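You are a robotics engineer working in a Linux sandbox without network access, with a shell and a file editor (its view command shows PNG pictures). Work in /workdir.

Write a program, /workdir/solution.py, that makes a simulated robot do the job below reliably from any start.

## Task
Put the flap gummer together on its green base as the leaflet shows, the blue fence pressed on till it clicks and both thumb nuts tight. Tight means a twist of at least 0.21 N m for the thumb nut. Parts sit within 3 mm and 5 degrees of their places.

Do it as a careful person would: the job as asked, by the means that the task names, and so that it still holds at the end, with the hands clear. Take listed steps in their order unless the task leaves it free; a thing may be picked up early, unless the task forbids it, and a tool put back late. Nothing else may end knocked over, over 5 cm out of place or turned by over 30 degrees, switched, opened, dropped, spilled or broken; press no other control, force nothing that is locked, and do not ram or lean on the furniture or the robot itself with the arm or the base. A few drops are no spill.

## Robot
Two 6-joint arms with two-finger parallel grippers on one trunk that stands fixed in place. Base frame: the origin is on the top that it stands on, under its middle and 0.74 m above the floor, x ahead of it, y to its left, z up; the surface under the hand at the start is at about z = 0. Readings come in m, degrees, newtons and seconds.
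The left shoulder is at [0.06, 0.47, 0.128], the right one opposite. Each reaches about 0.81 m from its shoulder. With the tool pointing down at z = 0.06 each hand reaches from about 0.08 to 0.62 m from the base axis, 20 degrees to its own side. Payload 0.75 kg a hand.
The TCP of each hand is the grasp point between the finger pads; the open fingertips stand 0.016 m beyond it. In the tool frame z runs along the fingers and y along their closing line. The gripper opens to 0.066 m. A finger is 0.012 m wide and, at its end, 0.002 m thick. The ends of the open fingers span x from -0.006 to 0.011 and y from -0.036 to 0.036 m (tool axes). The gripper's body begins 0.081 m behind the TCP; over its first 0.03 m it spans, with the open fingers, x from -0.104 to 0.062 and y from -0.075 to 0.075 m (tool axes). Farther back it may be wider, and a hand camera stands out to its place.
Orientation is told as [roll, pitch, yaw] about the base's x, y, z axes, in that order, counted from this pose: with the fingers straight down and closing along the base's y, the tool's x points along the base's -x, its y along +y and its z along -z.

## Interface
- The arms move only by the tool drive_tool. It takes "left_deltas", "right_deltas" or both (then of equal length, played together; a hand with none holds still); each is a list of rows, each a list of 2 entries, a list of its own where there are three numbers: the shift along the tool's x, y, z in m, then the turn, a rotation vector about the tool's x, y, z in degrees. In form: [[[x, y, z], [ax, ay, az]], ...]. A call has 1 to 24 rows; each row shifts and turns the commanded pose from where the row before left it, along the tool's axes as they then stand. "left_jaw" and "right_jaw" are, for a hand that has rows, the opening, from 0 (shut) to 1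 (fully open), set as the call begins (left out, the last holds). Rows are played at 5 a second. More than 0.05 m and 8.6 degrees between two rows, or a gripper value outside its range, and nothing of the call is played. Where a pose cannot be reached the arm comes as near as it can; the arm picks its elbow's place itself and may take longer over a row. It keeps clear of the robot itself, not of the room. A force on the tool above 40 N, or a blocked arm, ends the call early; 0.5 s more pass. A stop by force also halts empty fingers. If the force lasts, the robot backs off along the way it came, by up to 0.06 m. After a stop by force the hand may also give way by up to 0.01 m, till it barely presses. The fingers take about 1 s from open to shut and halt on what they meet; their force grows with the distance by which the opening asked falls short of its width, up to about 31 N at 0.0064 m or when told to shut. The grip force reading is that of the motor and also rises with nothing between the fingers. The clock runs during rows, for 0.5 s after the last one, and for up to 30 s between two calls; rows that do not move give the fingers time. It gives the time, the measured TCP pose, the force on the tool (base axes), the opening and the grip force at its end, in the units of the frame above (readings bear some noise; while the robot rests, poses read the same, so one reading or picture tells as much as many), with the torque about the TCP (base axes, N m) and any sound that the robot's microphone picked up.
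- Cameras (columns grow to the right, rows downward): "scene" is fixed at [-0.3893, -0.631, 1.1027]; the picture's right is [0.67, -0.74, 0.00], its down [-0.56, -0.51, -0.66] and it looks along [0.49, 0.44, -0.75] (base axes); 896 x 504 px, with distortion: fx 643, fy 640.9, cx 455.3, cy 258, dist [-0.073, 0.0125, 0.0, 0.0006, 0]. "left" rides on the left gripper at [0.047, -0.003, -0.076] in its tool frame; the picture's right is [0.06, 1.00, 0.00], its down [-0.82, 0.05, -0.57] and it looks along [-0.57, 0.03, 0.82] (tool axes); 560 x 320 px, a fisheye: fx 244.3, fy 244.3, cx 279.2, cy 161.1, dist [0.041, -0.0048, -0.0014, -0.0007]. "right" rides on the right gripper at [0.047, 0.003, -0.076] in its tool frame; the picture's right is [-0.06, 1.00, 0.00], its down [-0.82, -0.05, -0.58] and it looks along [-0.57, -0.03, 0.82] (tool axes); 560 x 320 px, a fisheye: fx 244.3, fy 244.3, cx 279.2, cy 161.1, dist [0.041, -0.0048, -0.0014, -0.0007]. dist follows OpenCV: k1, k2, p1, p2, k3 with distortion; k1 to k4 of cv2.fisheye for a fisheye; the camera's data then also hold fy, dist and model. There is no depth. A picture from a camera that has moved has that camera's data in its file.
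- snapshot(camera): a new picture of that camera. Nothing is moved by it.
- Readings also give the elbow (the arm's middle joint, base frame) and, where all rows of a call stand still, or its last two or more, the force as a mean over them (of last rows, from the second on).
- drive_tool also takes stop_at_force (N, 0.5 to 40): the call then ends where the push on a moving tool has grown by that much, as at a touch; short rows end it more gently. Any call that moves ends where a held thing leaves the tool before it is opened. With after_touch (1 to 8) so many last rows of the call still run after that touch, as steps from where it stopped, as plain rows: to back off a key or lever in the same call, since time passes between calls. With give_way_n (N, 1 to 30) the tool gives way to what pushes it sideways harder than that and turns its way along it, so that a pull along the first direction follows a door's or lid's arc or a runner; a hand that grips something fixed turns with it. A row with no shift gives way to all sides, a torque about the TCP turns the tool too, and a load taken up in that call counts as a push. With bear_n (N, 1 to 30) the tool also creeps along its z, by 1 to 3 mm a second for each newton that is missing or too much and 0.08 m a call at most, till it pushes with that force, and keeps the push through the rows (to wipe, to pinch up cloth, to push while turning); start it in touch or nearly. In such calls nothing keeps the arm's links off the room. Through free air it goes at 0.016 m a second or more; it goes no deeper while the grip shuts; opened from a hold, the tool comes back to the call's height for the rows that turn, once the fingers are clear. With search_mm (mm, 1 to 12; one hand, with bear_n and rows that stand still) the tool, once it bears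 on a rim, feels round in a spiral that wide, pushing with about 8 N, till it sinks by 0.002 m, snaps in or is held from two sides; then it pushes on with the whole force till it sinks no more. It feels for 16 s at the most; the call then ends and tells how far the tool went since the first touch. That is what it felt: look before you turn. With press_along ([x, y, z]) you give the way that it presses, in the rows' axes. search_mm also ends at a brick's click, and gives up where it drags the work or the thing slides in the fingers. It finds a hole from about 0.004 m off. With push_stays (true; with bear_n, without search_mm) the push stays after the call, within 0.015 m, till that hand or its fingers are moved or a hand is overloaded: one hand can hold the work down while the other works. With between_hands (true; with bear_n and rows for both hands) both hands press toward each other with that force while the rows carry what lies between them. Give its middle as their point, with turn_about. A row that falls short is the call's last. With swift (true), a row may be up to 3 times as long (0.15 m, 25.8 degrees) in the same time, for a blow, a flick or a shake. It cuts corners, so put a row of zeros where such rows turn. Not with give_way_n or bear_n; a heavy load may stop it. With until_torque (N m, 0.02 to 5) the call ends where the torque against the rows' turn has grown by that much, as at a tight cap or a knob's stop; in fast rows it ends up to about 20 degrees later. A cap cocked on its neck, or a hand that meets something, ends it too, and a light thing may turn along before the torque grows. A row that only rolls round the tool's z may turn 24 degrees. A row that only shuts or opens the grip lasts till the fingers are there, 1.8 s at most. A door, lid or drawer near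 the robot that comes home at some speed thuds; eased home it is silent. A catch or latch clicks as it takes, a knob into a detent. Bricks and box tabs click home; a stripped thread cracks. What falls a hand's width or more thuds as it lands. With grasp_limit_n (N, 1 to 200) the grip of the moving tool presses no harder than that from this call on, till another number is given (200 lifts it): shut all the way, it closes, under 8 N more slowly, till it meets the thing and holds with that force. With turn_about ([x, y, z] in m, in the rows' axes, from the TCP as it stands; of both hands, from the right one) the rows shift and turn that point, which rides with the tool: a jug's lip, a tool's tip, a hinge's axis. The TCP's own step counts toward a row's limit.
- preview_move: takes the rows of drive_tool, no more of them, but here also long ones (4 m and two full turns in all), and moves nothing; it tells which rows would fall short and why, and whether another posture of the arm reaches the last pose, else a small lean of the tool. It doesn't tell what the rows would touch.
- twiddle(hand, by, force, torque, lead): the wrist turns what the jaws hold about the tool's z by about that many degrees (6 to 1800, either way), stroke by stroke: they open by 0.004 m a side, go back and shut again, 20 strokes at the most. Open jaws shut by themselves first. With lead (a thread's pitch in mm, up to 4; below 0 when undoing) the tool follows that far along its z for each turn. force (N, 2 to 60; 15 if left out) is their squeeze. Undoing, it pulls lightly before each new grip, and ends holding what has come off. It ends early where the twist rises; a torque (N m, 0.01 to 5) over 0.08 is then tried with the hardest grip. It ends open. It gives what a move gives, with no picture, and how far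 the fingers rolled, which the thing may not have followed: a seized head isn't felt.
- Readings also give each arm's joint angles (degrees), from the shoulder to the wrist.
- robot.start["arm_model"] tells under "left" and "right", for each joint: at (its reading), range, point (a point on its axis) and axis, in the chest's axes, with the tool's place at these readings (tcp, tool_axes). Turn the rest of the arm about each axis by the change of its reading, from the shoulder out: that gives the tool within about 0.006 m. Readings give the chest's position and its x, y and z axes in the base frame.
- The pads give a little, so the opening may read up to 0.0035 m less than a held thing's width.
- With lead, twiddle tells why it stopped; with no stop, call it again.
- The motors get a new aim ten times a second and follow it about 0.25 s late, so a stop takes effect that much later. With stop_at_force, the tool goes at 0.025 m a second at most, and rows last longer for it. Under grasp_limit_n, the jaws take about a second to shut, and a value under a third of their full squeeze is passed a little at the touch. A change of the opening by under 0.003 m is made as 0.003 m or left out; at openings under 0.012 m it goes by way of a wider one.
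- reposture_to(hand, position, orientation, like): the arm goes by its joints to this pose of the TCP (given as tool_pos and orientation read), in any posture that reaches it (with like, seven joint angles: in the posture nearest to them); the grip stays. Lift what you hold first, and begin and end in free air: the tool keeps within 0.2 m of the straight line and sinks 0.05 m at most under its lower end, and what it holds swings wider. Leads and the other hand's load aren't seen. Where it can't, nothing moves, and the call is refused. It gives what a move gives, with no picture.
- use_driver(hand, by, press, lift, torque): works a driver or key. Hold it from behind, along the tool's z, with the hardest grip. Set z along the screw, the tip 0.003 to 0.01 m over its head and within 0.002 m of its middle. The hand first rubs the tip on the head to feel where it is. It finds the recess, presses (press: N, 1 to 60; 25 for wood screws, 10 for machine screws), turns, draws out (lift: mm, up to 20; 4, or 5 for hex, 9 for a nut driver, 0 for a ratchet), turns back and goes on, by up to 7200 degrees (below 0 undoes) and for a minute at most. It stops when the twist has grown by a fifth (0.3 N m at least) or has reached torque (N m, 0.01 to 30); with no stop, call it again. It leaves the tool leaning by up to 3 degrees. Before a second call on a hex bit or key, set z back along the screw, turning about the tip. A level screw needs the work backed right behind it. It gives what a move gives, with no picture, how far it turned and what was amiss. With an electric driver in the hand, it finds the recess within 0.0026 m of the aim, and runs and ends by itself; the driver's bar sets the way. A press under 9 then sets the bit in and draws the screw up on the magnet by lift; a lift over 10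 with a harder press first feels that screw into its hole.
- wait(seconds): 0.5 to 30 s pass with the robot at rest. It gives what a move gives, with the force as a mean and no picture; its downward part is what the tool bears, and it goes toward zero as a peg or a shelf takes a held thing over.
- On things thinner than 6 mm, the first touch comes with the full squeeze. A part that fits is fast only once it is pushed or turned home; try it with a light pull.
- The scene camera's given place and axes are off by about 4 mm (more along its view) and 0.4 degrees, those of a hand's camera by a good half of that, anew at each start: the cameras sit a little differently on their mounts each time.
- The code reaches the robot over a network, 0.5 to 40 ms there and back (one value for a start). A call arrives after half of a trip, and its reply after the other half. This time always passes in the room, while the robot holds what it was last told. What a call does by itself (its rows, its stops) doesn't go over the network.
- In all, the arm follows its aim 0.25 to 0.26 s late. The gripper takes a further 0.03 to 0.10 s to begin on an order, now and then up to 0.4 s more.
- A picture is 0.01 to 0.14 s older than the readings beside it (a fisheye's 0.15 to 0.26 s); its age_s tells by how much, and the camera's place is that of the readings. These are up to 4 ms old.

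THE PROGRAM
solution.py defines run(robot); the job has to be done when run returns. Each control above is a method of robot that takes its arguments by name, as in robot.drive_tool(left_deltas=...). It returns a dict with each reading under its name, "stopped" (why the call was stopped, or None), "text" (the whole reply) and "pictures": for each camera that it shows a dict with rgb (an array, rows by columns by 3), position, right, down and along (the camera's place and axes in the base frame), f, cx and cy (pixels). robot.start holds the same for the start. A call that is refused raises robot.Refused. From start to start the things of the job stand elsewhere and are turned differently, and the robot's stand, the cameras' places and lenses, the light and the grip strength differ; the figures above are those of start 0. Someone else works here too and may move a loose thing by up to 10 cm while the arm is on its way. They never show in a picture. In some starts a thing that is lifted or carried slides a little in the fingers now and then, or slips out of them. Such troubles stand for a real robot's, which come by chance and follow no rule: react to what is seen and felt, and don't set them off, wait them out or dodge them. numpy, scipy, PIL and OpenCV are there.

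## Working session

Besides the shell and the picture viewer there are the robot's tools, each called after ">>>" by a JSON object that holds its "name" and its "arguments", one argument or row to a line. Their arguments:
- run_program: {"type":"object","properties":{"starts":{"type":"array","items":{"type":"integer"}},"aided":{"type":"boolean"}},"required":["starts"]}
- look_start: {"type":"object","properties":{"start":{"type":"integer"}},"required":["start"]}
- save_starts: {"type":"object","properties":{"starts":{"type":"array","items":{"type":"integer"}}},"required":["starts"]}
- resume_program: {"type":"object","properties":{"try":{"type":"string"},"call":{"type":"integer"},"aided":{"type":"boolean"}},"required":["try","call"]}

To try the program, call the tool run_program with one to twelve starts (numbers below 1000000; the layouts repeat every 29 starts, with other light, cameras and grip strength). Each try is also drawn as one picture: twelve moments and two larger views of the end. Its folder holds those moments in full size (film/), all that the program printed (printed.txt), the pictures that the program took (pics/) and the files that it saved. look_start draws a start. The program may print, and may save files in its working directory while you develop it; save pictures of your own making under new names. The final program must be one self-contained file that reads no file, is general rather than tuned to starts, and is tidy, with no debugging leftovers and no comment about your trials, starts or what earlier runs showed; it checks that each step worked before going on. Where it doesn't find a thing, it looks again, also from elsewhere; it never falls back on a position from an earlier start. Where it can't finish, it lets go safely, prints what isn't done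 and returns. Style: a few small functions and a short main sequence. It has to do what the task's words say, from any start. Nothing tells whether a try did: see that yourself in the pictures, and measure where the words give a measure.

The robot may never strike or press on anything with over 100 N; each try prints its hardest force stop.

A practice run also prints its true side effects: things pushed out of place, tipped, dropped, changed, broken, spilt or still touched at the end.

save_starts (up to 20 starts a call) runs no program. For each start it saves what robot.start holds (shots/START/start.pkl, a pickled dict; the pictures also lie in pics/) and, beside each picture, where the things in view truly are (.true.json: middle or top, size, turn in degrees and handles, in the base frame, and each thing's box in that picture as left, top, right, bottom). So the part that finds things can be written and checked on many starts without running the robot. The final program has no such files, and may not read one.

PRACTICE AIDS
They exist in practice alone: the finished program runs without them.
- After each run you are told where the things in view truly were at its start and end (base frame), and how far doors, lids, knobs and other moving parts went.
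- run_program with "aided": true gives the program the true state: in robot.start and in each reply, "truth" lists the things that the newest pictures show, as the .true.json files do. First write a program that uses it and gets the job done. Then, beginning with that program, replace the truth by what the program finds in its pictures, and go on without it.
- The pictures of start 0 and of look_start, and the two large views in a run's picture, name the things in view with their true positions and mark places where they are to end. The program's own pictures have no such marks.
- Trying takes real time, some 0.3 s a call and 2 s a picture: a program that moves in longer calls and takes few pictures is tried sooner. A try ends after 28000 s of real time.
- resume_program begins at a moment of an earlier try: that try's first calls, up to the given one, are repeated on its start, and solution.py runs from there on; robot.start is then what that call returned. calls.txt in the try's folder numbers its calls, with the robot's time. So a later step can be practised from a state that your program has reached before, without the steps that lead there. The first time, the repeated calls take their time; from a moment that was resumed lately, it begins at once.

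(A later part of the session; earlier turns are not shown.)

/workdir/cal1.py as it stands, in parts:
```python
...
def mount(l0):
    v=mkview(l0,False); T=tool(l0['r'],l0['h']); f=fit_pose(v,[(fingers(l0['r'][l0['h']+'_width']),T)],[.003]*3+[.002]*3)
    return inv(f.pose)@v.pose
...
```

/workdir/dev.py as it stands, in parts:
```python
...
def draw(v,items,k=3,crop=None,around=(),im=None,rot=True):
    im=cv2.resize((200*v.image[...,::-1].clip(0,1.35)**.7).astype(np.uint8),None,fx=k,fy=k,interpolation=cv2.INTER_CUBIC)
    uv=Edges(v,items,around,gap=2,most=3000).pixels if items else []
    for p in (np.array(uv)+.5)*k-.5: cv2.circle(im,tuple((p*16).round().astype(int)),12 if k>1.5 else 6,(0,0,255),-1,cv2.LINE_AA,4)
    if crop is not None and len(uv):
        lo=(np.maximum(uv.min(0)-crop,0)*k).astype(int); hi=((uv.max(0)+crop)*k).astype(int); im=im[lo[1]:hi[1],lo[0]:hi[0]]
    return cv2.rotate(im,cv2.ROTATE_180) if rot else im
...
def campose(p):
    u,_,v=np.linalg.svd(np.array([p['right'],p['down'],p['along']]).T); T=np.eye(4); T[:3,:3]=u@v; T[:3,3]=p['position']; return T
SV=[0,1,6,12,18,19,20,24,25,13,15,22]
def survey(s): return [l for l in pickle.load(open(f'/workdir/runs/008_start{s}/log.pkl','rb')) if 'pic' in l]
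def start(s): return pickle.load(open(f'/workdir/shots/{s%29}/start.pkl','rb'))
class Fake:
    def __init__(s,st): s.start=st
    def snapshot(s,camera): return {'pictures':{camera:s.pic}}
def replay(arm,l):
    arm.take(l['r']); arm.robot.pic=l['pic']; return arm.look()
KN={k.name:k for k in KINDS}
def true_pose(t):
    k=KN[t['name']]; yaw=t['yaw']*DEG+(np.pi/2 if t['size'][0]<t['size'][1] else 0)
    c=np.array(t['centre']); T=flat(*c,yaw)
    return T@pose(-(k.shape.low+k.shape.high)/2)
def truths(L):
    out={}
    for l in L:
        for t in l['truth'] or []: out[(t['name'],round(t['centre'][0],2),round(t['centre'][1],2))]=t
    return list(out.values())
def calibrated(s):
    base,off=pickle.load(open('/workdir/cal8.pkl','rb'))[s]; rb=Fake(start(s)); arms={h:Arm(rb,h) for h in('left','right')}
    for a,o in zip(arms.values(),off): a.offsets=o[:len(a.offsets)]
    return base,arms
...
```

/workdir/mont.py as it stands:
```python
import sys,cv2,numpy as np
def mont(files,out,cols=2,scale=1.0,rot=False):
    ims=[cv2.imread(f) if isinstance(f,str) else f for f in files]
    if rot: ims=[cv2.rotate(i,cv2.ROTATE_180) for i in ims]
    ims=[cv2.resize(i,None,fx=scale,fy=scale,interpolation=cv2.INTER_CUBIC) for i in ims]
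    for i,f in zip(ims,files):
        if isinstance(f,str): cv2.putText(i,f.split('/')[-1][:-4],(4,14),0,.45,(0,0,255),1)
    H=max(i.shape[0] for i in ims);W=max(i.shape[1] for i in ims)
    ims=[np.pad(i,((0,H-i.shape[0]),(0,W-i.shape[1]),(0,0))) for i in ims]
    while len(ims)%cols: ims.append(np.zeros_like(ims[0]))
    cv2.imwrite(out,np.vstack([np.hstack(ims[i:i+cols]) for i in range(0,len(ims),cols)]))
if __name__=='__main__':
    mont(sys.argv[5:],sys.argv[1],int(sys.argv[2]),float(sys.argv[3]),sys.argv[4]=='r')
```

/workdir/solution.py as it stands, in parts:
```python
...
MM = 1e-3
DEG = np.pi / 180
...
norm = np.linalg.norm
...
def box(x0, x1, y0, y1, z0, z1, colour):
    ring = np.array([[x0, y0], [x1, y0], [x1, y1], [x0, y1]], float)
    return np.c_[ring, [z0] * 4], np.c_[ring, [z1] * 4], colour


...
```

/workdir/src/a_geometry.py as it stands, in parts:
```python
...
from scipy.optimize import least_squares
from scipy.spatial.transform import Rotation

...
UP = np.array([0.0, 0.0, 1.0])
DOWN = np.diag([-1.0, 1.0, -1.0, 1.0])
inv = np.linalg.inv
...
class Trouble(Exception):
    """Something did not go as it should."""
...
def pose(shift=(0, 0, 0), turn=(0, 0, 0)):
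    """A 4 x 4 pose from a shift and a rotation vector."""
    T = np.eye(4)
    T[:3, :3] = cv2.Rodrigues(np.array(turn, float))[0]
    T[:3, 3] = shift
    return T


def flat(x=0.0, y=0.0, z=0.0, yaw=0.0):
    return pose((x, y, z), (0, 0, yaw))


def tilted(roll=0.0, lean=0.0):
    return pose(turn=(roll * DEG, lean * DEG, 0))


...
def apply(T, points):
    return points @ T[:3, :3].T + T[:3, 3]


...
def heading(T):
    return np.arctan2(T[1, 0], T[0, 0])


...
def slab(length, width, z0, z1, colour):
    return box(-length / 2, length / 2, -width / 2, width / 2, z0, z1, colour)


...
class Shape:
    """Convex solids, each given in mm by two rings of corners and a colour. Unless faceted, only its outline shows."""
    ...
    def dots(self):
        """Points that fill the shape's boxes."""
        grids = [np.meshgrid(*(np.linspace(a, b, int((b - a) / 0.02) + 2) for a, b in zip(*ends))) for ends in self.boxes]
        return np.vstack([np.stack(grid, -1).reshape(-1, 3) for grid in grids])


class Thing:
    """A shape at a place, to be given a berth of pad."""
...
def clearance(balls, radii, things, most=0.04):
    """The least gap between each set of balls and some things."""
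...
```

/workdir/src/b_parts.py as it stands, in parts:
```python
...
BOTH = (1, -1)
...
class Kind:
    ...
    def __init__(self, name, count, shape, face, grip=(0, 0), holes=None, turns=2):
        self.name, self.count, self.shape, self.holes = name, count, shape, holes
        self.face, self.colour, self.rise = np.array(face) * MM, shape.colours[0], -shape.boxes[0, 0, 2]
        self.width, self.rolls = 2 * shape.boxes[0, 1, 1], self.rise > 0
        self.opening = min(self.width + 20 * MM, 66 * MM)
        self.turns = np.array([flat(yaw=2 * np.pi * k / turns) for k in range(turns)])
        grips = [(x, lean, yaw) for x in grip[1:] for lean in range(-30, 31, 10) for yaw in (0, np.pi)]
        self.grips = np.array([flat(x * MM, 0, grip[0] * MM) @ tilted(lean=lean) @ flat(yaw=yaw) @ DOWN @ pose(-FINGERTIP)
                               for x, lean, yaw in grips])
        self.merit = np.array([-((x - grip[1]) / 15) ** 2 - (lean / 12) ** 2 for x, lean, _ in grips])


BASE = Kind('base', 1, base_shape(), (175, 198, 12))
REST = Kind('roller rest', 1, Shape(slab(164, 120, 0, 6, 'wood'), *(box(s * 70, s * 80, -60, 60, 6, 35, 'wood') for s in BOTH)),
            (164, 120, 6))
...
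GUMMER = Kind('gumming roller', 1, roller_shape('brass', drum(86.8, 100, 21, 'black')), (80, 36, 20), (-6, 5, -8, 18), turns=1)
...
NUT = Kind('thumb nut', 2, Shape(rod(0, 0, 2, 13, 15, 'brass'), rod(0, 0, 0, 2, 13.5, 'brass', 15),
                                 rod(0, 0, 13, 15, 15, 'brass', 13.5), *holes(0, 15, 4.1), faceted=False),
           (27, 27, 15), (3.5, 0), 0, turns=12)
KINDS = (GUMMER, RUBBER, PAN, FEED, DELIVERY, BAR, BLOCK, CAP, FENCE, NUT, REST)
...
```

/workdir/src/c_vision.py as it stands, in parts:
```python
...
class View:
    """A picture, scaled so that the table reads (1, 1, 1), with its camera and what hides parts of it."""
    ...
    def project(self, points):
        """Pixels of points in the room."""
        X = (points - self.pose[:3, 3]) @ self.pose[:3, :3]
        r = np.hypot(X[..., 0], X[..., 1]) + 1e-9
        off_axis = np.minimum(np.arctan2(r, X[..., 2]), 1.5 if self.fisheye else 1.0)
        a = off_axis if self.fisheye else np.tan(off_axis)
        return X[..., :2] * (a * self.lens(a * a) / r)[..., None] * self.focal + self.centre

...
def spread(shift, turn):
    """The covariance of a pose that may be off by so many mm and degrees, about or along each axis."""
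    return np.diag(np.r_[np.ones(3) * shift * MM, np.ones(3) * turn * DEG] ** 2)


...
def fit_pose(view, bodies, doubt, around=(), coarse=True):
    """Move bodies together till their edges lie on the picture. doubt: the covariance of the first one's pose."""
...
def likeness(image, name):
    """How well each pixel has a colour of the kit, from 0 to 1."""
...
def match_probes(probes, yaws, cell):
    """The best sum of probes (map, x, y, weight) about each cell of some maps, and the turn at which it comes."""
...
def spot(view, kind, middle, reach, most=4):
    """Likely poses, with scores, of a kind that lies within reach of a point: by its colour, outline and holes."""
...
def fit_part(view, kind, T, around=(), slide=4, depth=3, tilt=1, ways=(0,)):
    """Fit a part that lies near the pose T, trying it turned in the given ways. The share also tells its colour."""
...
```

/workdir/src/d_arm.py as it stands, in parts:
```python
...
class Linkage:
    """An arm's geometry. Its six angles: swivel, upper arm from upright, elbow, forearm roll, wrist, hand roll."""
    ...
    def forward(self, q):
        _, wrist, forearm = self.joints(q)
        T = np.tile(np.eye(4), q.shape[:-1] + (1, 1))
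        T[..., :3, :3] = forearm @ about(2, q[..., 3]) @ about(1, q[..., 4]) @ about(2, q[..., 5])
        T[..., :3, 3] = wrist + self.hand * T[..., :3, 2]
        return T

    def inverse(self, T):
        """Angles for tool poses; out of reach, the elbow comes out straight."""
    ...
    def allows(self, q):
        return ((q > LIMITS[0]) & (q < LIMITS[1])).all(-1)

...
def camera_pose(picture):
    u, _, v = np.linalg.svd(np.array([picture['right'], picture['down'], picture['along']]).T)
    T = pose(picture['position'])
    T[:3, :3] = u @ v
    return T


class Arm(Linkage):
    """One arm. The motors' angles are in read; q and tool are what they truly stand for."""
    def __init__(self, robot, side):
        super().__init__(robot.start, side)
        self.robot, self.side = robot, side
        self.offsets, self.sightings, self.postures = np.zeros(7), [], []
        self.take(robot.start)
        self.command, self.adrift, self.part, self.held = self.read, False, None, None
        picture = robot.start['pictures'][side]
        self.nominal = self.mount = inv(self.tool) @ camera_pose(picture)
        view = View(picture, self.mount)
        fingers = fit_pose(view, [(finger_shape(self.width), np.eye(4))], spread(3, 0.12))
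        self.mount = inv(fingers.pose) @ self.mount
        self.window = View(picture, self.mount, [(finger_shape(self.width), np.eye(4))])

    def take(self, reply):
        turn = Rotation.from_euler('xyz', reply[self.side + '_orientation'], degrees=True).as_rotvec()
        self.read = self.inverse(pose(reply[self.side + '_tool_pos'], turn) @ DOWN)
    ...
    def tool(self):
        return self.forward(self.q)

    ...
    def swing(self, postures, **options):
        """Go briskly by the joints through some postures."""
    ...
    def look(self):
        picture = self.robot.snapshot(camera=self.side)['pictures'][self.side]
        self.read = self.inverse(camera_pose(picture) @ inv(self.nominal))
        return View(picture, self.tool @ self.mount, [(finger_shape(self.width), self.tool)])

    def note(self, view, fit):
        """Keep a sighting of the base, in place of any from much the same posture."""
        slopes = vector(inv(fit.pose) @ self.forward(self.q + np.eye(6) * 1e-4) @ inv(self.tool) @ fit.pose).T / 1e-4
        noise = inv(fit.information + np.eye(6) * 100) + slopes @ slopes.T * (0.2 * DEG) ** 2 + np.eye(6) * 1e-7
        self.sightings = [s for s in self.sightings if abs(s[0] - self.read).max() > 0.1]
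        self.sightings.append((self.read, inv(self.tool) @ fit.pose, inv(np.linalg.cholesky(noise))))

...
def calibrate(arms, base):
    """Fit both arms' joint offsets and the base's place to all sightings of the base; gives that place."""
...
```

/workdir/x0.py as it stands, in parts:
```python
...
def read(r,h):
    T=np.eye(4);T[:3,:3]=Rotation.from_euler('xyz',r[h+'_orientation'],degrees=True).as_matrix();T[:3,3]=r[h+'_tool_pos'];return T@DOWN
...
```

```bash
cd /workdir && python3 - <<'EOF'
p='src/b_parts.py'; s=open(p).read()
s=s.replace("shape.colours[0], -shape.boxes[0, 0, 2]","shape.colours[0], max(-shape.boxes[0, 0, 2], 0)")
open(p,'w').write(s)
EOF
cat > src/e_room.py <<'EOF'


# ---------------------------------------------------------------- the room

def upright(height, T, pad):
    return Thing(Shape(slab(1, 1, 0, height, 'black')), T, pad)


def level_at(height):
    return Thing(Shape(slab(4000, 4000, -1000, 0, 'table')), flat(z=height))


class Room:
    """A chart of where the table is bare, and the walls, leaflets and parts of the robot that stand on it."""

    CELL = 5 * MM

    def __init__(self, arms):
        self.cells = np.stack(np.meshgrid(np.arange(-0.15, 0.95, self.CELL), np.arange(-0.9, 1.0, self.CELL), 0), -1)[:, :, 0]
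        self.sum, self.weight = np.zeros((2, *self.cells.shape[:2]))
        self.robot = [upright(20, flat(), 0.054), upright(70, flat(), 0.042), upright(500, flat(z=0.095) @ tilted(lean=-19), 0.03)]
        plate = Shape(slab(204, 90, 0, 20, 'black'), slab(90, 204, 0, 20, 'black'), slab(160, 160, 0, 20, 'black'))
        for arm in arms:
            self.robot += [Thing(plate, flat(*arm.shoulder[:2])), upright(90, flat(*arm.shoulder[:2]), 0.07)]
        self.span = abs(arms[0].shoulder[1]) + 0.105

    def chart(self, view):
        pixels = view.project(self.cells).astype(np.float32)
        distance = norm(self.cells - view.pose[:3, 3], axis=-1)
        weight = cv2.remap(view.clear, pixels, None, cv2.INTER_NEAREST) * (distance < view.range + 0.1) / distance ** 8
        self.sum += weight * cv2.remap(likeness(cv2.GaussianBlur(view.image, (0, 0), 1), 'table'), pixels, None, cv2.INTER_LINEAR)
        self.weight += weight
        bare = cv2.morphologyEx((self.sum > 0.62 * self.weight).astype(np.uint8), cv2.MORPH_OPEN, np.ones((2, 2)))
        self.bare, self.free = bare > 0, cv2.distanceTransform(bare, cv2.DIST_L2, 5) * self.CELL
        x, y, _ = self.cells[self.free > 0.02].T
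        self.corner = np.array([max(x.max(), 0.6), max(y.max(), self.span - 0.02)]) + 0.02
        walls = Shape(box(0, 1000, -3000, 1000, -1000, 2000, 'table'), box(-3000, 1000, 0, 1000, -1000, 2000, 'table'))
        self.things = [*self.robot, Thing(walls, flat(*self.corner)), *self.leaflets()]

    def leaflets(self):
        """Leaflets lean back from a long straight edge with bare table before it and at its ends."""
        layer = cv2.GaussianBlur(np.where(self.weight > 0, self.bare - 0.5, 0), (0, 0), 1.5)
        probes = [(layer, x, y, weight / 27) for y in np.linspace(-0.19, 0.19, 9)
                  for x, weight in ((-0.01, 1), (0.01, -1), (0.06, -0.5), (0.12, -0.5))]
        probes += [(layer, 0.015, s * y, weight / 9) for s in BOTH for y, weight in ((0.222, 1), (0.198, -1))]
        best, turn = match_probes(probes, np.arange(-10, 10.1) * DEG, self.CELL)
        peaks = (best >= cv2.dilate(best, np.ones((81, 41)))) & (best > 0.4) & (self.cells[..., 0] < self.corner[0] - 0.1)
        sheet = Shape(box(0, 100, -212, 212, 0, 305, 'white'))
        return [Thing(sheet, flat(*at, yaw) @ tilted(lean=26)) for at, yaw in zip(self.cells[peaks], turn[peaks])]

    def room_at(self, points):
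        """How far these points are from anything but bare table."""
        j, i, _ = np.moveaxis(((points - self.cells[0, 0]) / self.CELL).round().astype(int), -1, 0)
        return self.free[np.clip(i, 0, self.free.shape[0] - 1), np.clip(j, 0, self.free.shape[1] - 1)]
EOF
cat > t.py <<'EOF'
from dev import *
import sys
ims=[]
def pic(room):
    im=np.dstack([room.bare*200+(room.weight>0)*40]*3).astype(np.uint8)
    px=lambda p: tuple(((p[:2]-room.cells[0,0,:2])/room.CELL).round().astype(int))
    c=room.corner; cv2.line(im,px(np.array([-1,c[1]])),px(c),(0,0,255)); cv2.line(im,px(np.array([c[0],-1])),px(c),(0,0,255))
    for t in room.things[8:]:
        a,b,c_,d=apply(t.pose,np.array([[0,-.212,.3],[0,-.212,0],[0,.212,0],[0,.212,.3]])); cv2.polylines(im,[np.array([px(x) for x in(a,b,c_,d)])],False,(0,200,0))
    return np.ascontiguousarray(im.transpose(1,0,2)[::-1,::-1])
for s in range(29):
    st=start(s); rb=Fake(st); arms=[Linkage(st,h) for h in('left','right')]
    room=Room(arms); p=st['pictures']['scene']; v=View(p,campose(p)); t=time.time(); room.chart(v); t1=time.time()
    g=spot(v,BASE,np.array([.3,0]),.4)
    print(s,room.corner,[(round(float(x[0]),2),x[1][:2,3]) for x in g],len(room.things)-8,round(t1-t,2)); ims.append(pic(room))
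mont(ims,'v/a.png',cols=5,scale=1)
ims=[]
for s in SV:
    base,arms=calibrated(s); room=Room(list(arms.values()))
    p=start(s)['pictures']['scene']; room.chart(View(p,campose(p)))
    for l in survey(s): room.chart(replay(arms[l['h']],l))
    print(s,room.corner-base[:2,3],[(t.pose[:2,3]-base[:2,3]) for t in room.things[8:]]); ims.append(pic(room))
mont(ims,'v/b.png',cols=4,scale=1.3)
EOF
python3 t.py
```

```text
0 [0.75  0.595] [(0.8, array([ 0.291, -0.009]))] 2 0.07
1 [0.7   0.705] [(0.79, array([0.242, 0.106]))] 2 0.06
2 [0.745 0.795] [(0.73, array([0.291, 0.172]))] 2 0.06
3 [0.745 0.64 ] [(0.81, array([0.291, 0.057]))] 2 0.06
4 [0.74 0.63] [(0.77, array([0.291, 0.041]))] 3 0.06
5 [0.685 0.64 ] [] 1 0.06
6 [0.755 0.625] [(0.74, array([0.291, 0.041]))] 3 0.05
7 [0.755 0.645] [(0.76, array([0.291, 0.057]))] 3 0.06
8 [0.735 0.635] [(0.8, array([0.275, 0.041]))] 3 0.06
9 [0.75 0.65] [(0.76, array([0.291, 0.041]))] 2 0.06
10 [0.685 0.73 ] [(0.73, array([0.242, 0.14 ]))] 1 0.06
11 [0.755 0.65 ] [(0.72, array([0.308, 0.073]))] 2 0.06
12 [0.715 0.59 ] [(0.67, array([0.275, 0.007]))] 2 0.06
13 [0.755 0.645] [(0.8, array([0.291, 0.041]))] 3 0.06
14 [0.73  0.585] [(0.54, array([0.275, 0.007]))] 2 0.06
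15 [0.765 0.695] [(0.74, array([0.291, 0.09 ]))] 2 0.06
16 [0.685 0.58 ] [(0.77, array([0.225, 0.007]))] 4 0.06
17 [0.745 0.645] [(0.36, array([0.308, 0.024]))] 2 0.06
18 [0.72  0.615] [(0.81, array([0.258, 0.007]))] 2 0.06
19 [0.74  0.645] [] 3 0.06
20 [0.71 0.59] [(0.59, array([ 0.258, -0.025]))] 3 0.06
21 [0.74  0.645] [(0.79, array([0.275, 0.041]))] 2 0.06
22 [0.75  0.735] [(0.79, array([0.291, 0.14 ]))] 3 0.06
23 [0.695 0.575] [(0.85, array([ 0.258, -0.025]))] 1 0.06
24 [0.745 0.655] [(0.65, array([0.275, 0.073]))] 3 0.06
25 [0.735 0.655] [(0.67, array([0.291, 0.041]))] 4 0.06
26 [0.695 0.6  ] [(0.41, array([ 0.258, -0.025]))] 2 0.06
27 [0.755 0.66 ] [(0.76, array([0.291, 0.057]))] 3 0.06
28 [0.705 0.59 ] [(0.55, array([0.258, 0.024]))] 3 0.06
0 [0.436 0.591] [array([ 0.171, -0.614]), array([ 0.236, -0.019])]
1 [0.437 0.592] [array([ 0.162, -0.613]), array([ 0.252, -0.118]), array([-0.093,  0.102])]
6 [0.441 0.592] [array([ 0.166, -0.618]), array([ 0.246, -0.013]), array([-0.089,  0.112])]
12 [0.44  0.592] [array([ 0.165, -0.623]), array([ 0.235, -0.018])]
18 [0.438 0.593] [array([ 0.163, -0.612]), array([0.238, 0.008])]
19 [0.436 0.593] [array([ 0.161, -0.617]), array([0.231, 0.048]), array([-0.109,  0.113])]
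20 [0.442 0.59 ] [array([ 0.162, -0.615]), array([0.247, 0.005]), array([-0.108,  0.175])]
24 [0.441 0.597] [array([ 0.151, -0.608]), array([0.241, 0.002]), array([-0.089,  0.107])]
25 [0.434 0.593] [array([ 0.164, -0.607]), array([ 0.244, -0.062])]
13 [0.437 0.592] [array([ 0.167, -0.623]), array([0.247, 0.047])]
15 [0.456 0.594] [array([ 0.171, -0.621]), array([ 0.246, -0.011])]
22 [0.439 0.594] [array([ 0.169, -0.616]), array([0.239, 0.034]), array([-0.091,  0.109])]
```

View /workdir/v/a.png

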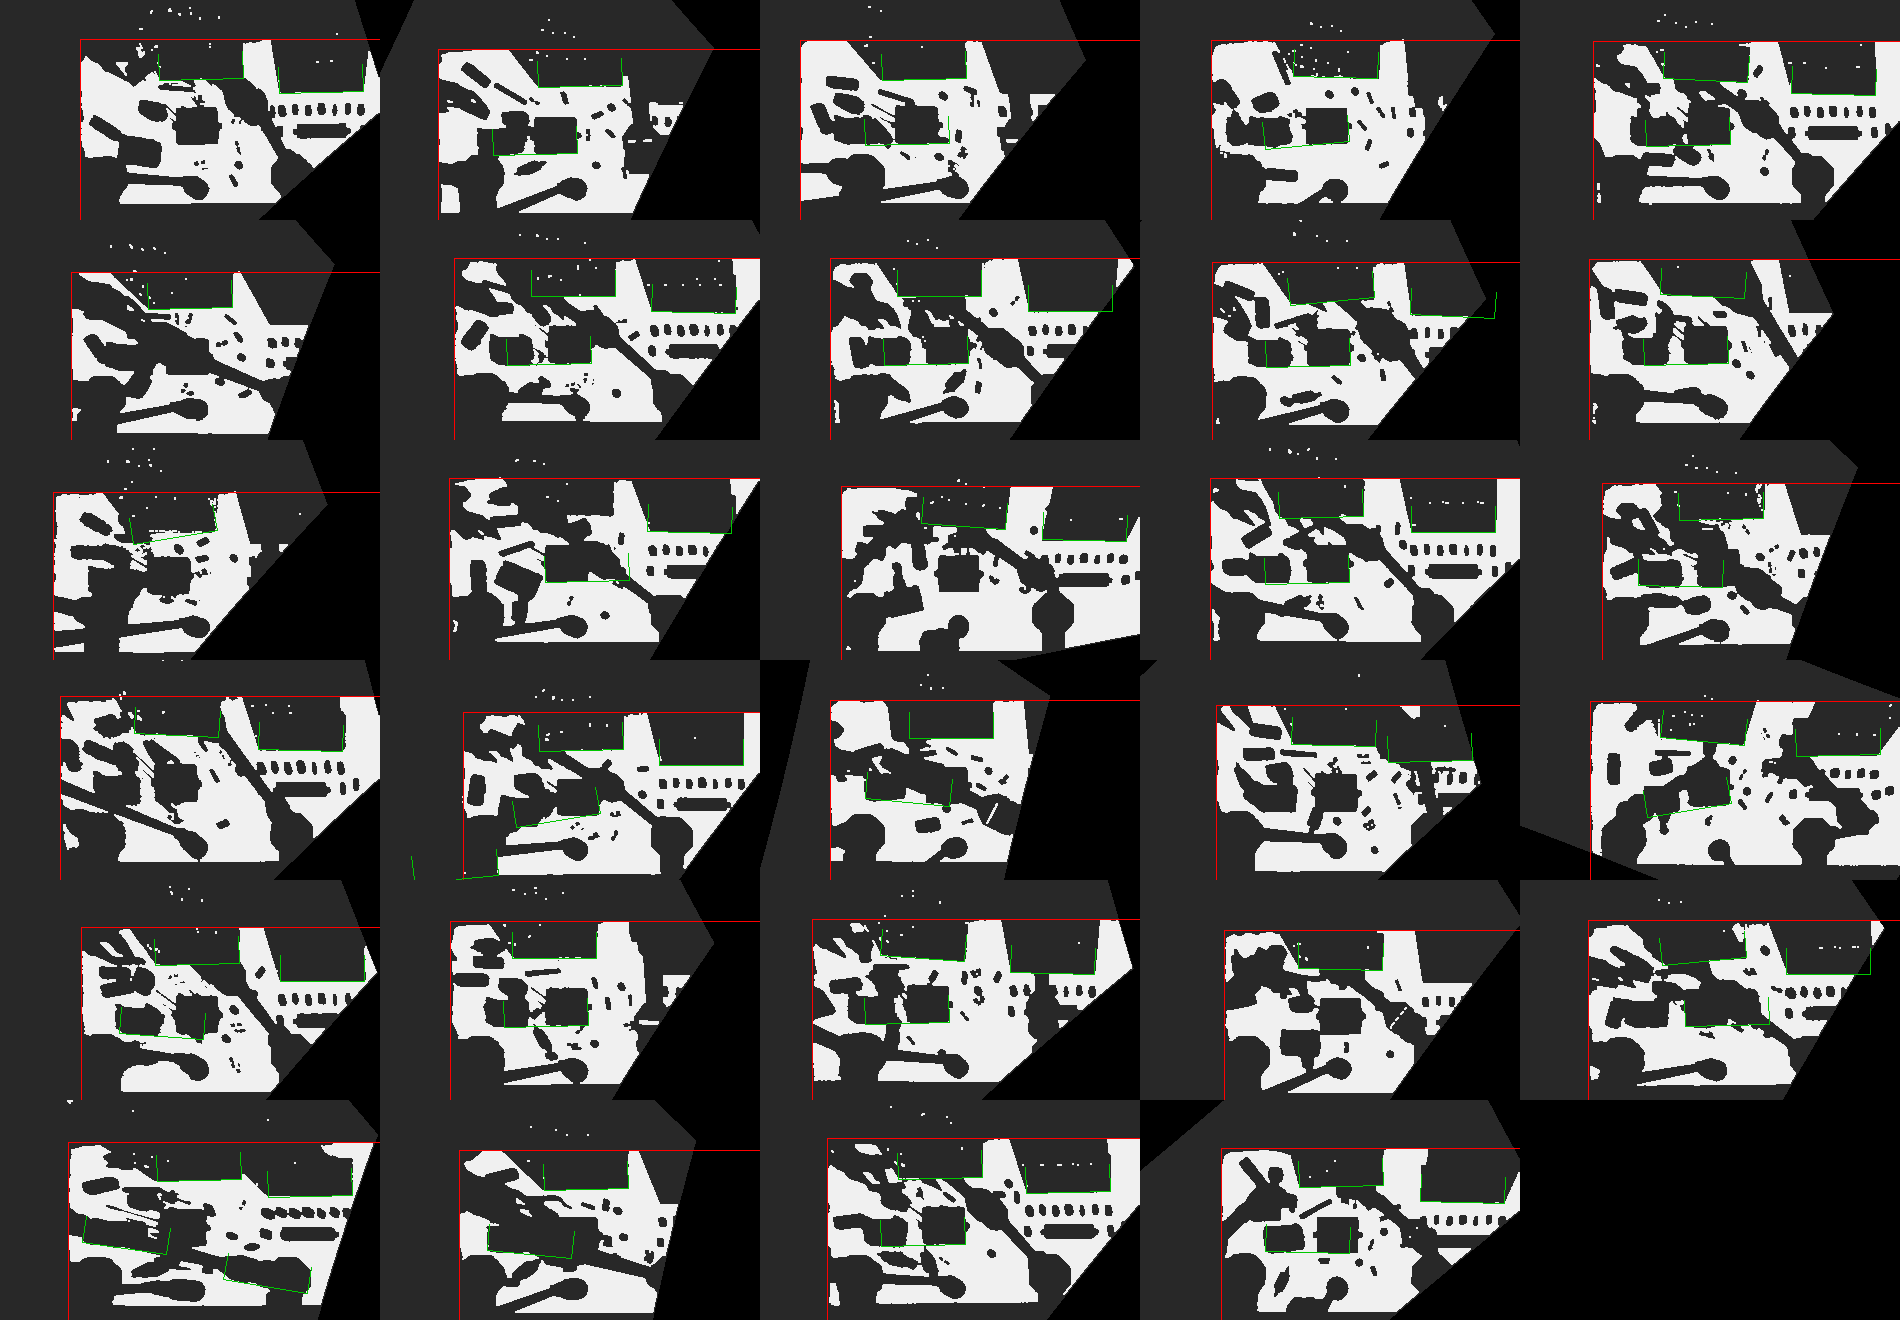

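View /workdir/v/b.png

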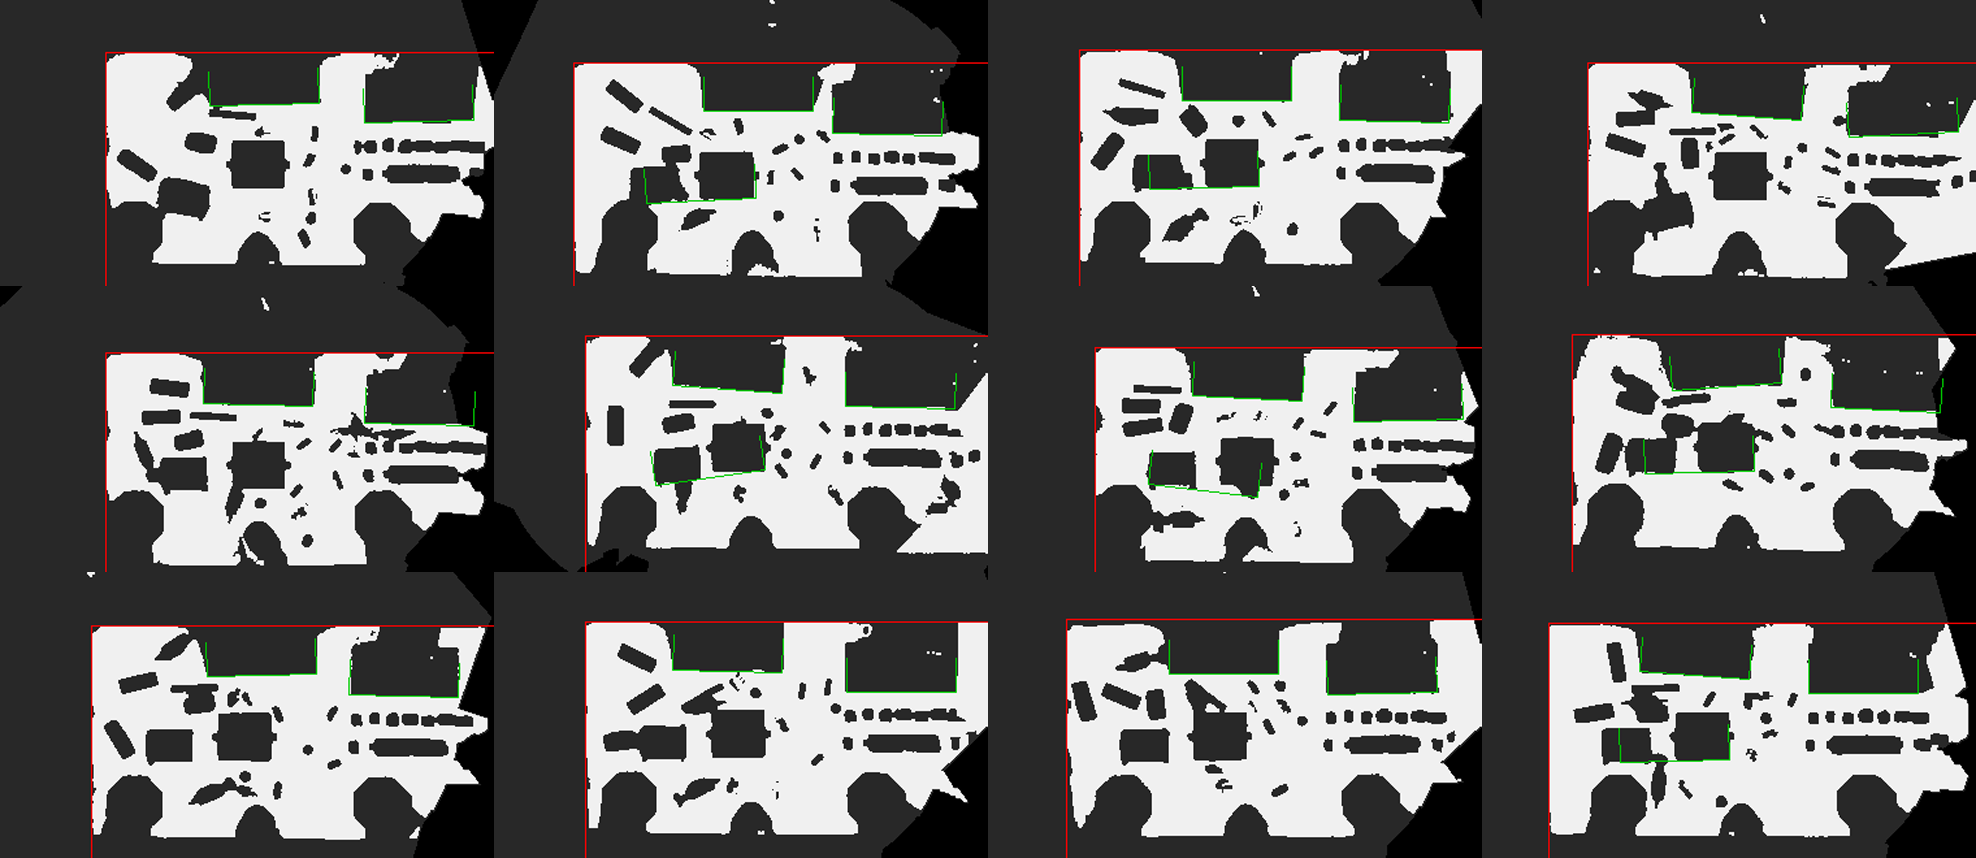

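```bash
cd /workdir && python3 - <<'EOF'
p='src/e_room.py'; s=open(p).read()
s=s.replace("""        peaks = (best >= cv2.dilate(best, np.ones((81, 41)))) & (best > 0.4) & (self.cells[..., 0] < self.corner[0] - 0.1)
""","""        best *= abs(self.corner[0] - 0.22 - self.cells[..., 0]) < 0.11
        peaks = (best >= cv2.dilate(best, np.ones((81, 41)))) & (best > 0.4)
""").replace("from a long straight edge with bare table before it and at its ends","toward the wall from a long straight edge with bare table before it and at its ends")
open(p,'w').write(s)
p='src/a_geometry.py'; s=open(p).read()
s=s.replace("from scipy.spatial","from scipy.sparse.csgraph import dijkstra\nfrom scipy.spatial")
open(p,'w').write(s)
EOF
cat > src/f_bench.py <<'EOF'


# ---------------------------------------------------------------- the bench

LEVERS = np.array([0.45, 0.45, 0.3, 0.2, 0.2, 0.14])


class Part(Thing):
    def __init__(self, kind, T):
        super().__init__(kind.shape, T)
        self.kind, self.seat = kind, None

    @property
    def middle(self):
        return self.pose[:3, 3]


class Bench:
    """The arms, and all that is known of what lies around them."""

    def __init__(self, robot):
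        self.robot, self.random = robot, np.random.default_rng(0)
        self.arms = [Arm(robot, side) for side in ('left', 'right')]
        self.room, self.base, self.parts, self.headroom = Room(self.arms), None, [], 0.16
        picture = robot.start['pictures']['scene']
        self.scene = View(picture, camera_pose(picture))
        self.room.chart(self.scene)

    def loose(self, kind=None):
        return [part for part in self.parts if not part.seat and kind in (None, part.kind)]

    def built(self):
        """The base and what sits on it, as shapes and poses."""
        return [(BASE.shape, self.base), *((part.shape, self.base @ part.seat.pose) for part in self.parts if part.seat)]

    def lying(self, but=None):
        held = [arm.part for arm in self.arms]
        return [part for part in self.loose() if part is not but and part not in held]

    def bodies(self, near, but=None):
        """Shapes and poses that may hide what lies at a point."""
        bodies = self.built() + [(part.shape, part.pose) for part in self.lying(but)]
        return [(shape, T) for shape, T in bodies if norm(T[:2, 3] - near[:2]) < 0.13 + norm(shape.high[:2])]

    def obstacles(self, but=None, floor=-4 * MM):
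        built = [] if self.base is None else [Thing(*body) for body in self.built()]
        return [level_at(floor), *self.room.things, *built, *self.lying(but)]

    def route(self, arm, goal, width):
        """Postures that lead to a goal by a short way that keeps well clear of everything."""
        things, load = self.obstacles(floor=self.headroom), apply(arm.held, arm.part.shape.dots) if arm.part else np.zeros((0, 3))
        ways = arm.forward(arm.q + self.random.uniform(-0.6, 1.6, (150, 1)).clip(0, 1) * (goal - arm.q))
        ways[:, :2, 3] += (arm.shoulder[:2] - ways[:, :2, 3]) * self.random.uniform(-0.1, 0.3, (150, 1))
        ways[:, 2, 3] += self.random.uniform(0.02, 0.18, 150)
        nodes = arm.inverse(ways)
        nodes = nodes[arm.allows(nodes)]
        nodes = np.vstack([arm.q, goal, nodes[arm.clearance(nodes, width, things, load) > 0.025][:30]])
        length = norm((nodes[:, None] - nodes) * LEVERS, axis=-1) + 1e-3
        cost, gaps = length + 0.05, {}
        while True:
            before, path = dijkstra(cost, indices=1, return_predecessors=True)[1], [0]
            while path[-1] != 1:
                path.append(before[path[-1]])
            legs = list(zip(path, path[1:]))
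            if all(leg in gaps for leg in legs):
                break
            for i, j in set(legs) - set(gaps):
                gap = arm.clearance(np.linspace(nodes[i], nodes[j], int(length[i, j] / 0.015) + 3), width, things, load)
                gaps[i, j] = gaps[j, i] = gap
                cost[i, j] = cost[j, i] = cost[i, j] + length[i, j] * 20 * np.mean((np.maximum(0.03 - gap, 0) / 0.02) ** 3)
        gap = np.concatenate([gaps[leg] for leg in legs])
        if gap.min() < min(0, gap[0] - 5 * MM):
            raise Trouble(f'no clear way for the {arm.side} arm')
        return nodes[path[1:]]

    def travel(self, arm, goal, jaw=None):
        """Take an arm to a posture, with the other one out of the way."""
        self.park(self.arms[arm is self.arms[0]])
        arm.swing(self.route(arm, goal, max(arm.width, jaw or 0)), jaw=jaw, hold=1)

    def park(self, arm):
        if abs(arm.tool[1, 3]) < 0.37 or arm.tool[2, 3] < 0.2:
            goal = arm.inverse(flat(0.33, 0.87 * arm.shoulder[1], 0.25) @ DOWN)
            arm.swing(self.route(arm, np.r_[goal[:5], np.clip(arm.q[5], -1, 1)], arm.width))

    def outlooks(self, arm):
        """Postures high over the table with the hand pointing down."""
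        swivels = np.sign(arm.shoulder[1]) * np.arange(-90, 16, 15) * DEG
        tools = [flat(*arm.shoulder[:2], 0.23, swivel) @ flat(reach, yaw=roll * DEG) @ DOWN
                 for swivel in swivels for reach in (0.26, 0.34, 0.42) for roll in range(-160, 161, 40)]
        q = arm.inverse(np.array(tools))
        q = q[arm.allows(q)]
        return q[arm.clearance(q, 0.066, self.obstacles()) > 0.03]

    def look_over(self, points, wanted, arms=None):
        """Look from a new posture that shows much of some points. Gives the arm, its view and how well each shows."""
        choices = []
        for arm in arms or self.arms:
            q = self.outlooks(arm)
            local = (points - arm.forward(q)[:, None, :3, 3]) @ arm.forward(q)[:, :3, :3]
            pixels = arm.window.project(local).astype(np.float32)
            shown = cv2.remap(arm.openness, pixels, None, cv2.INTER_NEAREST)
            shown *= np.minimum(0.37 / norm(local - arm.mount[:3, 3], axis=-1), 1) ** 5
            gain = shown @ wanted / (1 + 0.5 * norm((q - arm.q) * LEVERS, axis=1))
            for earlier in arm.postures:
                gain *= 1 - 0.8 * np.exp(-(norm((q - earlier) * LEVERS, axis=1) / 0.15) ** 2)
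            best = gain.argmax()
            choices.append((gain[best] * (1.0 if arm is self.busy else 0.7), arm, q[best], shown[best]))
        _, arm, q, shown = max(choices, key=lambda choice: choice[0])
        self.busy, arm.postures = arm, [*arm.postures[-15:], q]
        self.travel(arm, q, jaw=0.066)
        return arm, arm.look(), shown

    def patch(self, middle, reach):
        """Points on the table within reach of a point and of an arm."""
        cells = self.room.cells[::7, ::7].reshape(-1, 3)
        reached = np.any([norm(cells[:, :2] - arm.shoulder[:2], axis=1) < 0.66 for arm in self.arms], axis=0)
        cells = cells[reached & (norm(cells[:, :2] - middle[:2], axis=1) < reach) & (cells[:, 0] > -0.05)]
        return cells[clearance(cells[:, None], 0, self.room.things) > 0]


# ---------------------------------------------------------------- finding things

def fit_base(bench, view, T, slide, turn, around=()):
    """Fit the base, with what is built on it, near the pose T."""
    bodies = [(BASE.shape, T), *((part.shape, T @ part.seat.pose) for part in bench.parts if part.seat)]
    fit = fit_pose(view, bodies, spread(slide, turn), around, coarse=False)
    for _ in range(2):
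        if fit.share < 0.75:
            again = fit_pose(view, [(shape, fit.pose @ inv(T) @ at) for shape, at in bodies], spread(slide, turn), around)
            fit = max(fit, again, key=lambda fit: fit.share)
    return fit


def find_base(bench):
    """Find the base, and from several views of it learn how far each arm's joints are from their readings."""
    guesses = spot(bench.scene, BASE, np.array([0.3, 0.0]), 0.4)
    aim = guesses[0][1] if guesses else None
    for arm in bench.arms:
        for _ in range(12):
            points = bench.patch(np.array([0.3, 0.0]), 0.3) if aim is None else apply(aim, BASE.shape.dots[::10])
            _, view, _ = bench.look_over(points, np.ones(len(points)), [arm])
            for _, T in spot(view, BASE, points.mean(0), 0.3, 1):
                fit = fit_base(bench, view, T, 9, 2.5)
                fit = fit_pose(view, [(BASE.shape, fit.pose)], spread(4, 1), coarse=False)
                if fit.share > 0.6 and fit.count > 150:
                    arm.note(view, fit)
                    aim = bench.base = calibrate(bench.arms, fit.pose)
            if len(arm.sightings) >= 4:
                break
        else:
            raise Trouble(f'the {arm.side} hand does not see the green base')


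def level(kind, T):
    """The pose T without the tilt that a part at rest cannot have."""
    return flat(*T[:3, 3], heading(T)) @ pose(turn=(0, -np.arcsin(T[2, 0]) * kind.rolls, 0))


def recognise(bench, view, kind, T, but=None):
    """Fit a part that was spotted at T; the fit's quality is 0 unless it is convincing."""
    ways = (0, np.pi) if len(kind.turns) == 1 else (0,)
    around = bench.bodies(T[:3, 3], but)
    if kind.rolls:
        fit = fit_part(view, kind, T, around, 4, 14, 7, ways)
        fit = fit_part(view, kind, level(kind, fit.pose), around, 2, 6, 4)
    else:
        fit = fit_part(view, kind, T, around, 4 + 4 * (kind is REST), 3, 0.7, ways)
    fit.quality = fit.share * fit.colour ** 0.5 * min(fit.count / 60, 1) ** 0.5 * (fit.share > 0.62 and fit.colour > 0.25)
    return fit


def claimed(bench, kind, T):
    """Whether a known part of the same colour lies at this place."""
    alike = [Thing(part.shape, bench.base @ part.seat.pose) if part.seat else part
             for part in bench.parts if part.kind.colour == kind.colour]
    return clearance(T[None, None, :3, 3] + UP * (kind.face[2] / 2 - kind.rise), 0, alike)[0] < 6 * MM


def missing(bench, kind):
    return kind.count - sum(part.kind is kind for part in bench.parts)


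def gather(bench, views, kinds, middle, reach):
    """Add the parts of these kinds that show best in some views, as far as any are missing."""
    for kind in kinds:
        spots = [(score, view, T) for view in views if missing(bench, kind) for score, T in spot(view, kind, middle, reach)]
        spots = [found for found in sorted(spots, key=lambda found: -found[0]) if not claimed(bench, kind, found[2])]
        fits, tried = [], []
        for score, view, T in spots:
            if sum(norm(T[:2, 3] - at) < 0.02 for at in tried) < 3 and len(tried) < 6 + 4 * missing(bench, kind):
                tried.append(T[:2, 3])
                fit = recognise(bench, view, kind, T)
                fits.append((fit.quality * score, level(kind, fit.pose)))
        for quality, T in sorted(fits, key=lambda fit: -fit[0]):
            if quality > 0.2 and missing(bench, kind) and not claimed(bench, kind, T):
                bench.parts.append(Part(kind, T))


def survey(bench):
    """Look over all the table around the base, chart it and find the parts."""
    views, middle = [], bench.base[:3, 3]
    points = bench.patch(middle, 0.58)
    unseen = np.ones(len(points))
    while unseen.mean() > 0.05 and len(views) < 24:
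        _, view, shown = bench.look_over(points, unseen)
        unseen *= 1 - 0.9 * shown
        views.append(view)
        bench.room.chart(view)
        unseen *= clearance(points[:, None], 0, bench.room.things) > 0
    gather(bench, views, KINDS, middle, 0.6)
    bench.headroom = 0.035


def search(bench, kind, near, reaches=(0.13, 0.3, 0.6)):
    """Look for a missing part, in ever wider circles round a point. Gives whether it was found."""
    count = missing(bench, kind)
    for reach in reaches:
        points = bench.patch(near, reach)
        unseen = np.ones(len(points))
        for _ in range(3 + int(40 * reach ** 2)):
            _, view, shown = bench.look_over(points, unseen)
            unseen *= 1 - 0.7 * shown
            gather(bench, [view], [kind], near, reach + 0.05)
            if missing(bench, kind) < count:
                return True
    return False
EOF
python3 - <<'EOF'
p='/workdir/src/d_arm.py'; s=open(p).read()
s=s.replace("""np.eye(4))])

    def take""","""np.eye(4))])
        self.openness = np.minimum(cv2.distanceTransform(np.pad(self.window.clear, 1).astype(np.uint8), cv2.DIST_L2, 3) / 25, 1)

    def take""")
open(p,'w').write(s)
p='/workdir/src/f_bench.py'; s=open(p).read()
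s=s.replace("self.room, self.base, self.parts, self.headroom = Room(self.arms), None, [], 0.16","self.room, self.base, self.parts, self.headroom, self.busy = Room(self.arms), None, [], 0.16, None")
open(p,'w').write(s)
EOF
cat >> dev.py <<'EOF'
def errors(parts,truth,shift=np.zeros(3)):
    out=[]; tr=[t for t in truth if t['name'] in KN]
    for p in parts:
        c=apply(p.pose,(p.shape.low+p.shape.high)/2)
        ts=[t for t in tr if t['name']==p.kind.name]
        if not ts: out.append(f'{p.kind.name}: no truth'); continue
        t=min(ts,key=lambda t:norm(c-t['centre'])); d=(c-t['centre'])/MM
        a=((heading(p.pose)-heading(true_pose(t)))/DEG+90)%180-90
        if norm(d[:2])>10 or abs(d[2])>6 or (abs(a)>4 and p.kind is not NUT): out.append(f'{p.kind.name}: {d.round()} {a:.0f}')
    return out
EOF
cat > t.py <<'EOF'
from dev import *
B={}
for s in SV:
    base,arms=calibrated(s); b=Bench(Fake(start(s))); b.arms=list(arms.values()); b.base=base; L=survey(s)
    V=[replay(arms[l['h']],l) for l in L]
    for v in V: b.room.chart(v)
    t=time.time(); gather(b,V,KINDS,base[:3,3],.6)
    print(s,round(time.time()-t),'missing',[k.name for k in KINDS if missing(b,k)],errors(b.parts,truths(L)),flush=True)
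    B[s]=[(p.kind.name,p.pose) for p in b.parts]
pickle.dump(B,open('found.pkl','wb'))
EOF
python3 t.py
```

```text
0 15 missing ['gumming roller', 'delivery board', 'roller rest'] ['thumb nut: [-1. -3.  6.] 1']
1 15 missing [] ['gumming roller: [ -7.   1. -17.] 2', 'bearing cap: [10. -7.  0.] 1', 'roller rest: [ 8. -8.  1.] -0']
6 14 missing [] ['roller rest: [ 0.  3. -6.] -0']
12 13 missing [] ['gumming roller: [ 2.  1. -8.] 0', 'roller rest: no truth']
18 14 missing [] ['gumming roller: [  7.  11. -15.] -1', 'rubber roller: [-12.  -7.  -4.] 1', 'paste pan: [-12.  -2.  -2.] 0', 'feed board: [-11.  -3.   0.] -0', 'delivery board: [-10.  -3.   1.] 0', 'tie bar: [-10.  -4.   1.] -0', 'bearing cap: [-11.  -3.  -2.] -0', 'paper fence: [-10.  -2.  -1.] 0', 'thumb nut: [-10.  -3.  -0.] 58', 'thumb nut: [-10.  -4.  -1.] 42', 'roller rest: [-12.  -5.  -5.] -0']
19 15 missing [] ['gumming roller: [ -2.   2. -22.] -0']
20 15 missing [] ['paste pan: [11. -6. -3.] 1', 'feed board: [ 9. -6. -1.] -0', 'delivery board: [10. -5. -0.] -1', 'tie bar: [ 9. -7. -1.] -1']
24 15 missing [] ['gumming roller: [ 19.  -0. -21.] -3', 'rubber roller: [11.  1. -2.] -1', 'paste pan: [10.  2. -5.] -0', 'feed board: [10.  2. -3.] -1', 'roller rest: [ 8.  2. -6.] -1']
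25 17 missing [] ['bearing cap: [-10.   1.   0.] -1']
13 17 missing [] ['gumming roller: [ -2.   2. -17.] -2', 'roller rest: [ 6.  3. -8.] 0']
15 16 missing [] []
22 17 missing [] ['gumming roller: [-7. -7. -9.] 1']
```

```bash
cd /workdir && cat > t.py <<'EOF'
from dev import *
B=pickle.load(open('found.pkl','rb')); ims=[]
for s in (0,1,18,19,24,13):
    base,arms=calibrated(s); b=Bench(Fake(start(s))); b.arms=list(arms.values()); b.base=base; L=survey(s)
    V=[replay(arms[l['h']],l) for l in L]
    t=[t for t in truths(L) if t['name']=='gumming roller'][0]; print(t)
    sp=sorted([(sc,i,T) for i,v in enumerate(V) for sc,T in spot(v,GUMMER,base[:3,3],.6) if norm(T[:2,3]-t['centre'][:2])<.05],key=lambda x:-x[0])[:3]
    for sc,i,T in sp:
        f=recognise(b,V[i],GUMMER,T); print(s,i,round(sc,2),round(f.share,2),round(f.colour,2),f.pose[:3,3],round(heading(f.pose)/DEG),round(np.arcsin(f.pose[2,0])/DEG))
        im=draw(V[i],[(GUMMER.shape,f.pose)],k=3,crop=15); ims.append(cv2.resize(im,None,fx=330/max(im.shape),fy=330/max(im.shape)))
mont(ims,'v/a.png',cols=6,scale=1)
EOF
python3 t.py
```

```text
{'name': 'gumming roller', 'centre': [0.589, 0.28, 0.028], 'size': [0.183, 0.042, 0.042], 'yaw': -42.0, 'tilt': 0, 'foot_top_z': [0.007, 0.049]}
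0 3 0.72 0.94 0.19 [0.591 0.281 0.012] -43 3
0 4 0.61 0.9 0.12 [0.598 0.274 0.009] -43 2
0 1 0.59 0.66 0.21 [0.591 0.286 0.006] -39 -6
{'name': 'gumming roller', 'centre': [0.198, 0.361, 0.03], 'size': [0.183, 0.042, 0.042], 'yaw': -86.0, 'tilt': 8, 'foot_top_z': [0.007, 0.054]}
1 1 0.65 0.81 0.85 [0.19  0.37  0.012] -84 4
1 6 0.65 0.68 0.69 [0.198 0.37  0.02 ] -87 -2
1 0 0.49 0.77 0.55 [0.196 0.36  0.016] -87 -2
{'name': 'gumming roller', 'centre': [0.307, 0.435, 0.019], 'size': [0.183, 0.042, 0.042], 'yaw': -159.0, 'tilt': 1, 'foot_top_z': [-0.004, 0.042]}
18 9 0.76 0.88 0.9 [0.306 0.443 0.004] 20 2
18 5 0.69 0.88 0.82 [0.3   0.433 0.004] 21 1
18 8 0.66 0.94 0.94 [0.314 0.447 0.001] -154 16
{'name': 'gumming roller', 'centre': [0.179, 0.269, 0.023], 'size': [0.183, 0.042, 0.042], 'yaw': 179.0, 'tilt': 1, 'foot_top_z': [0.0, 0.045]}
19 5 0.72 0.92 0.44 [0.184 0.262 0.013] 177 0
19 0 0.7 0.43 0.4 [0.182 0.271 0.015] -175 -5
19 4 0.69 0.72 0.51 [0.186 0.261 0.011] 177 1
{'name': 'gumming roller', 'centre': [0.539, 0.393, 0.019], 'size': [0.183, 0.042, 0.042], 'yaw': 62.0, 'tilt': 8, 'foot_top_z': [-0.007, 0.045]}
24 3 0.85 0.83 0.46 [0.554 0.384 0.005] 63 4
24 2 0.78 0.88 0.5 [0.552 0.387 0.007] 62 4
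24 1 0.76 0.85 0.94 [ 0.553  0.386 -0.002] 59 -5
{'name': 'gumming roller', 'centre': [0.105, 0.207, 0.019], 'size': [0.183, 0.042, 0.042], 'yaw': 117.0, 'tilt': 1, 'foot_top_z': [-0.004, 0.042]}
13 7 0.89 0.85 0.91 [0.106 0.201 0.001] 115 5
13 5 0.78 0.77 0.68 [0.114 0.201 0.011] 118 3
13 4 0.71 0.7 0.63 [0.117 0.202 0.014] 121 -4
```

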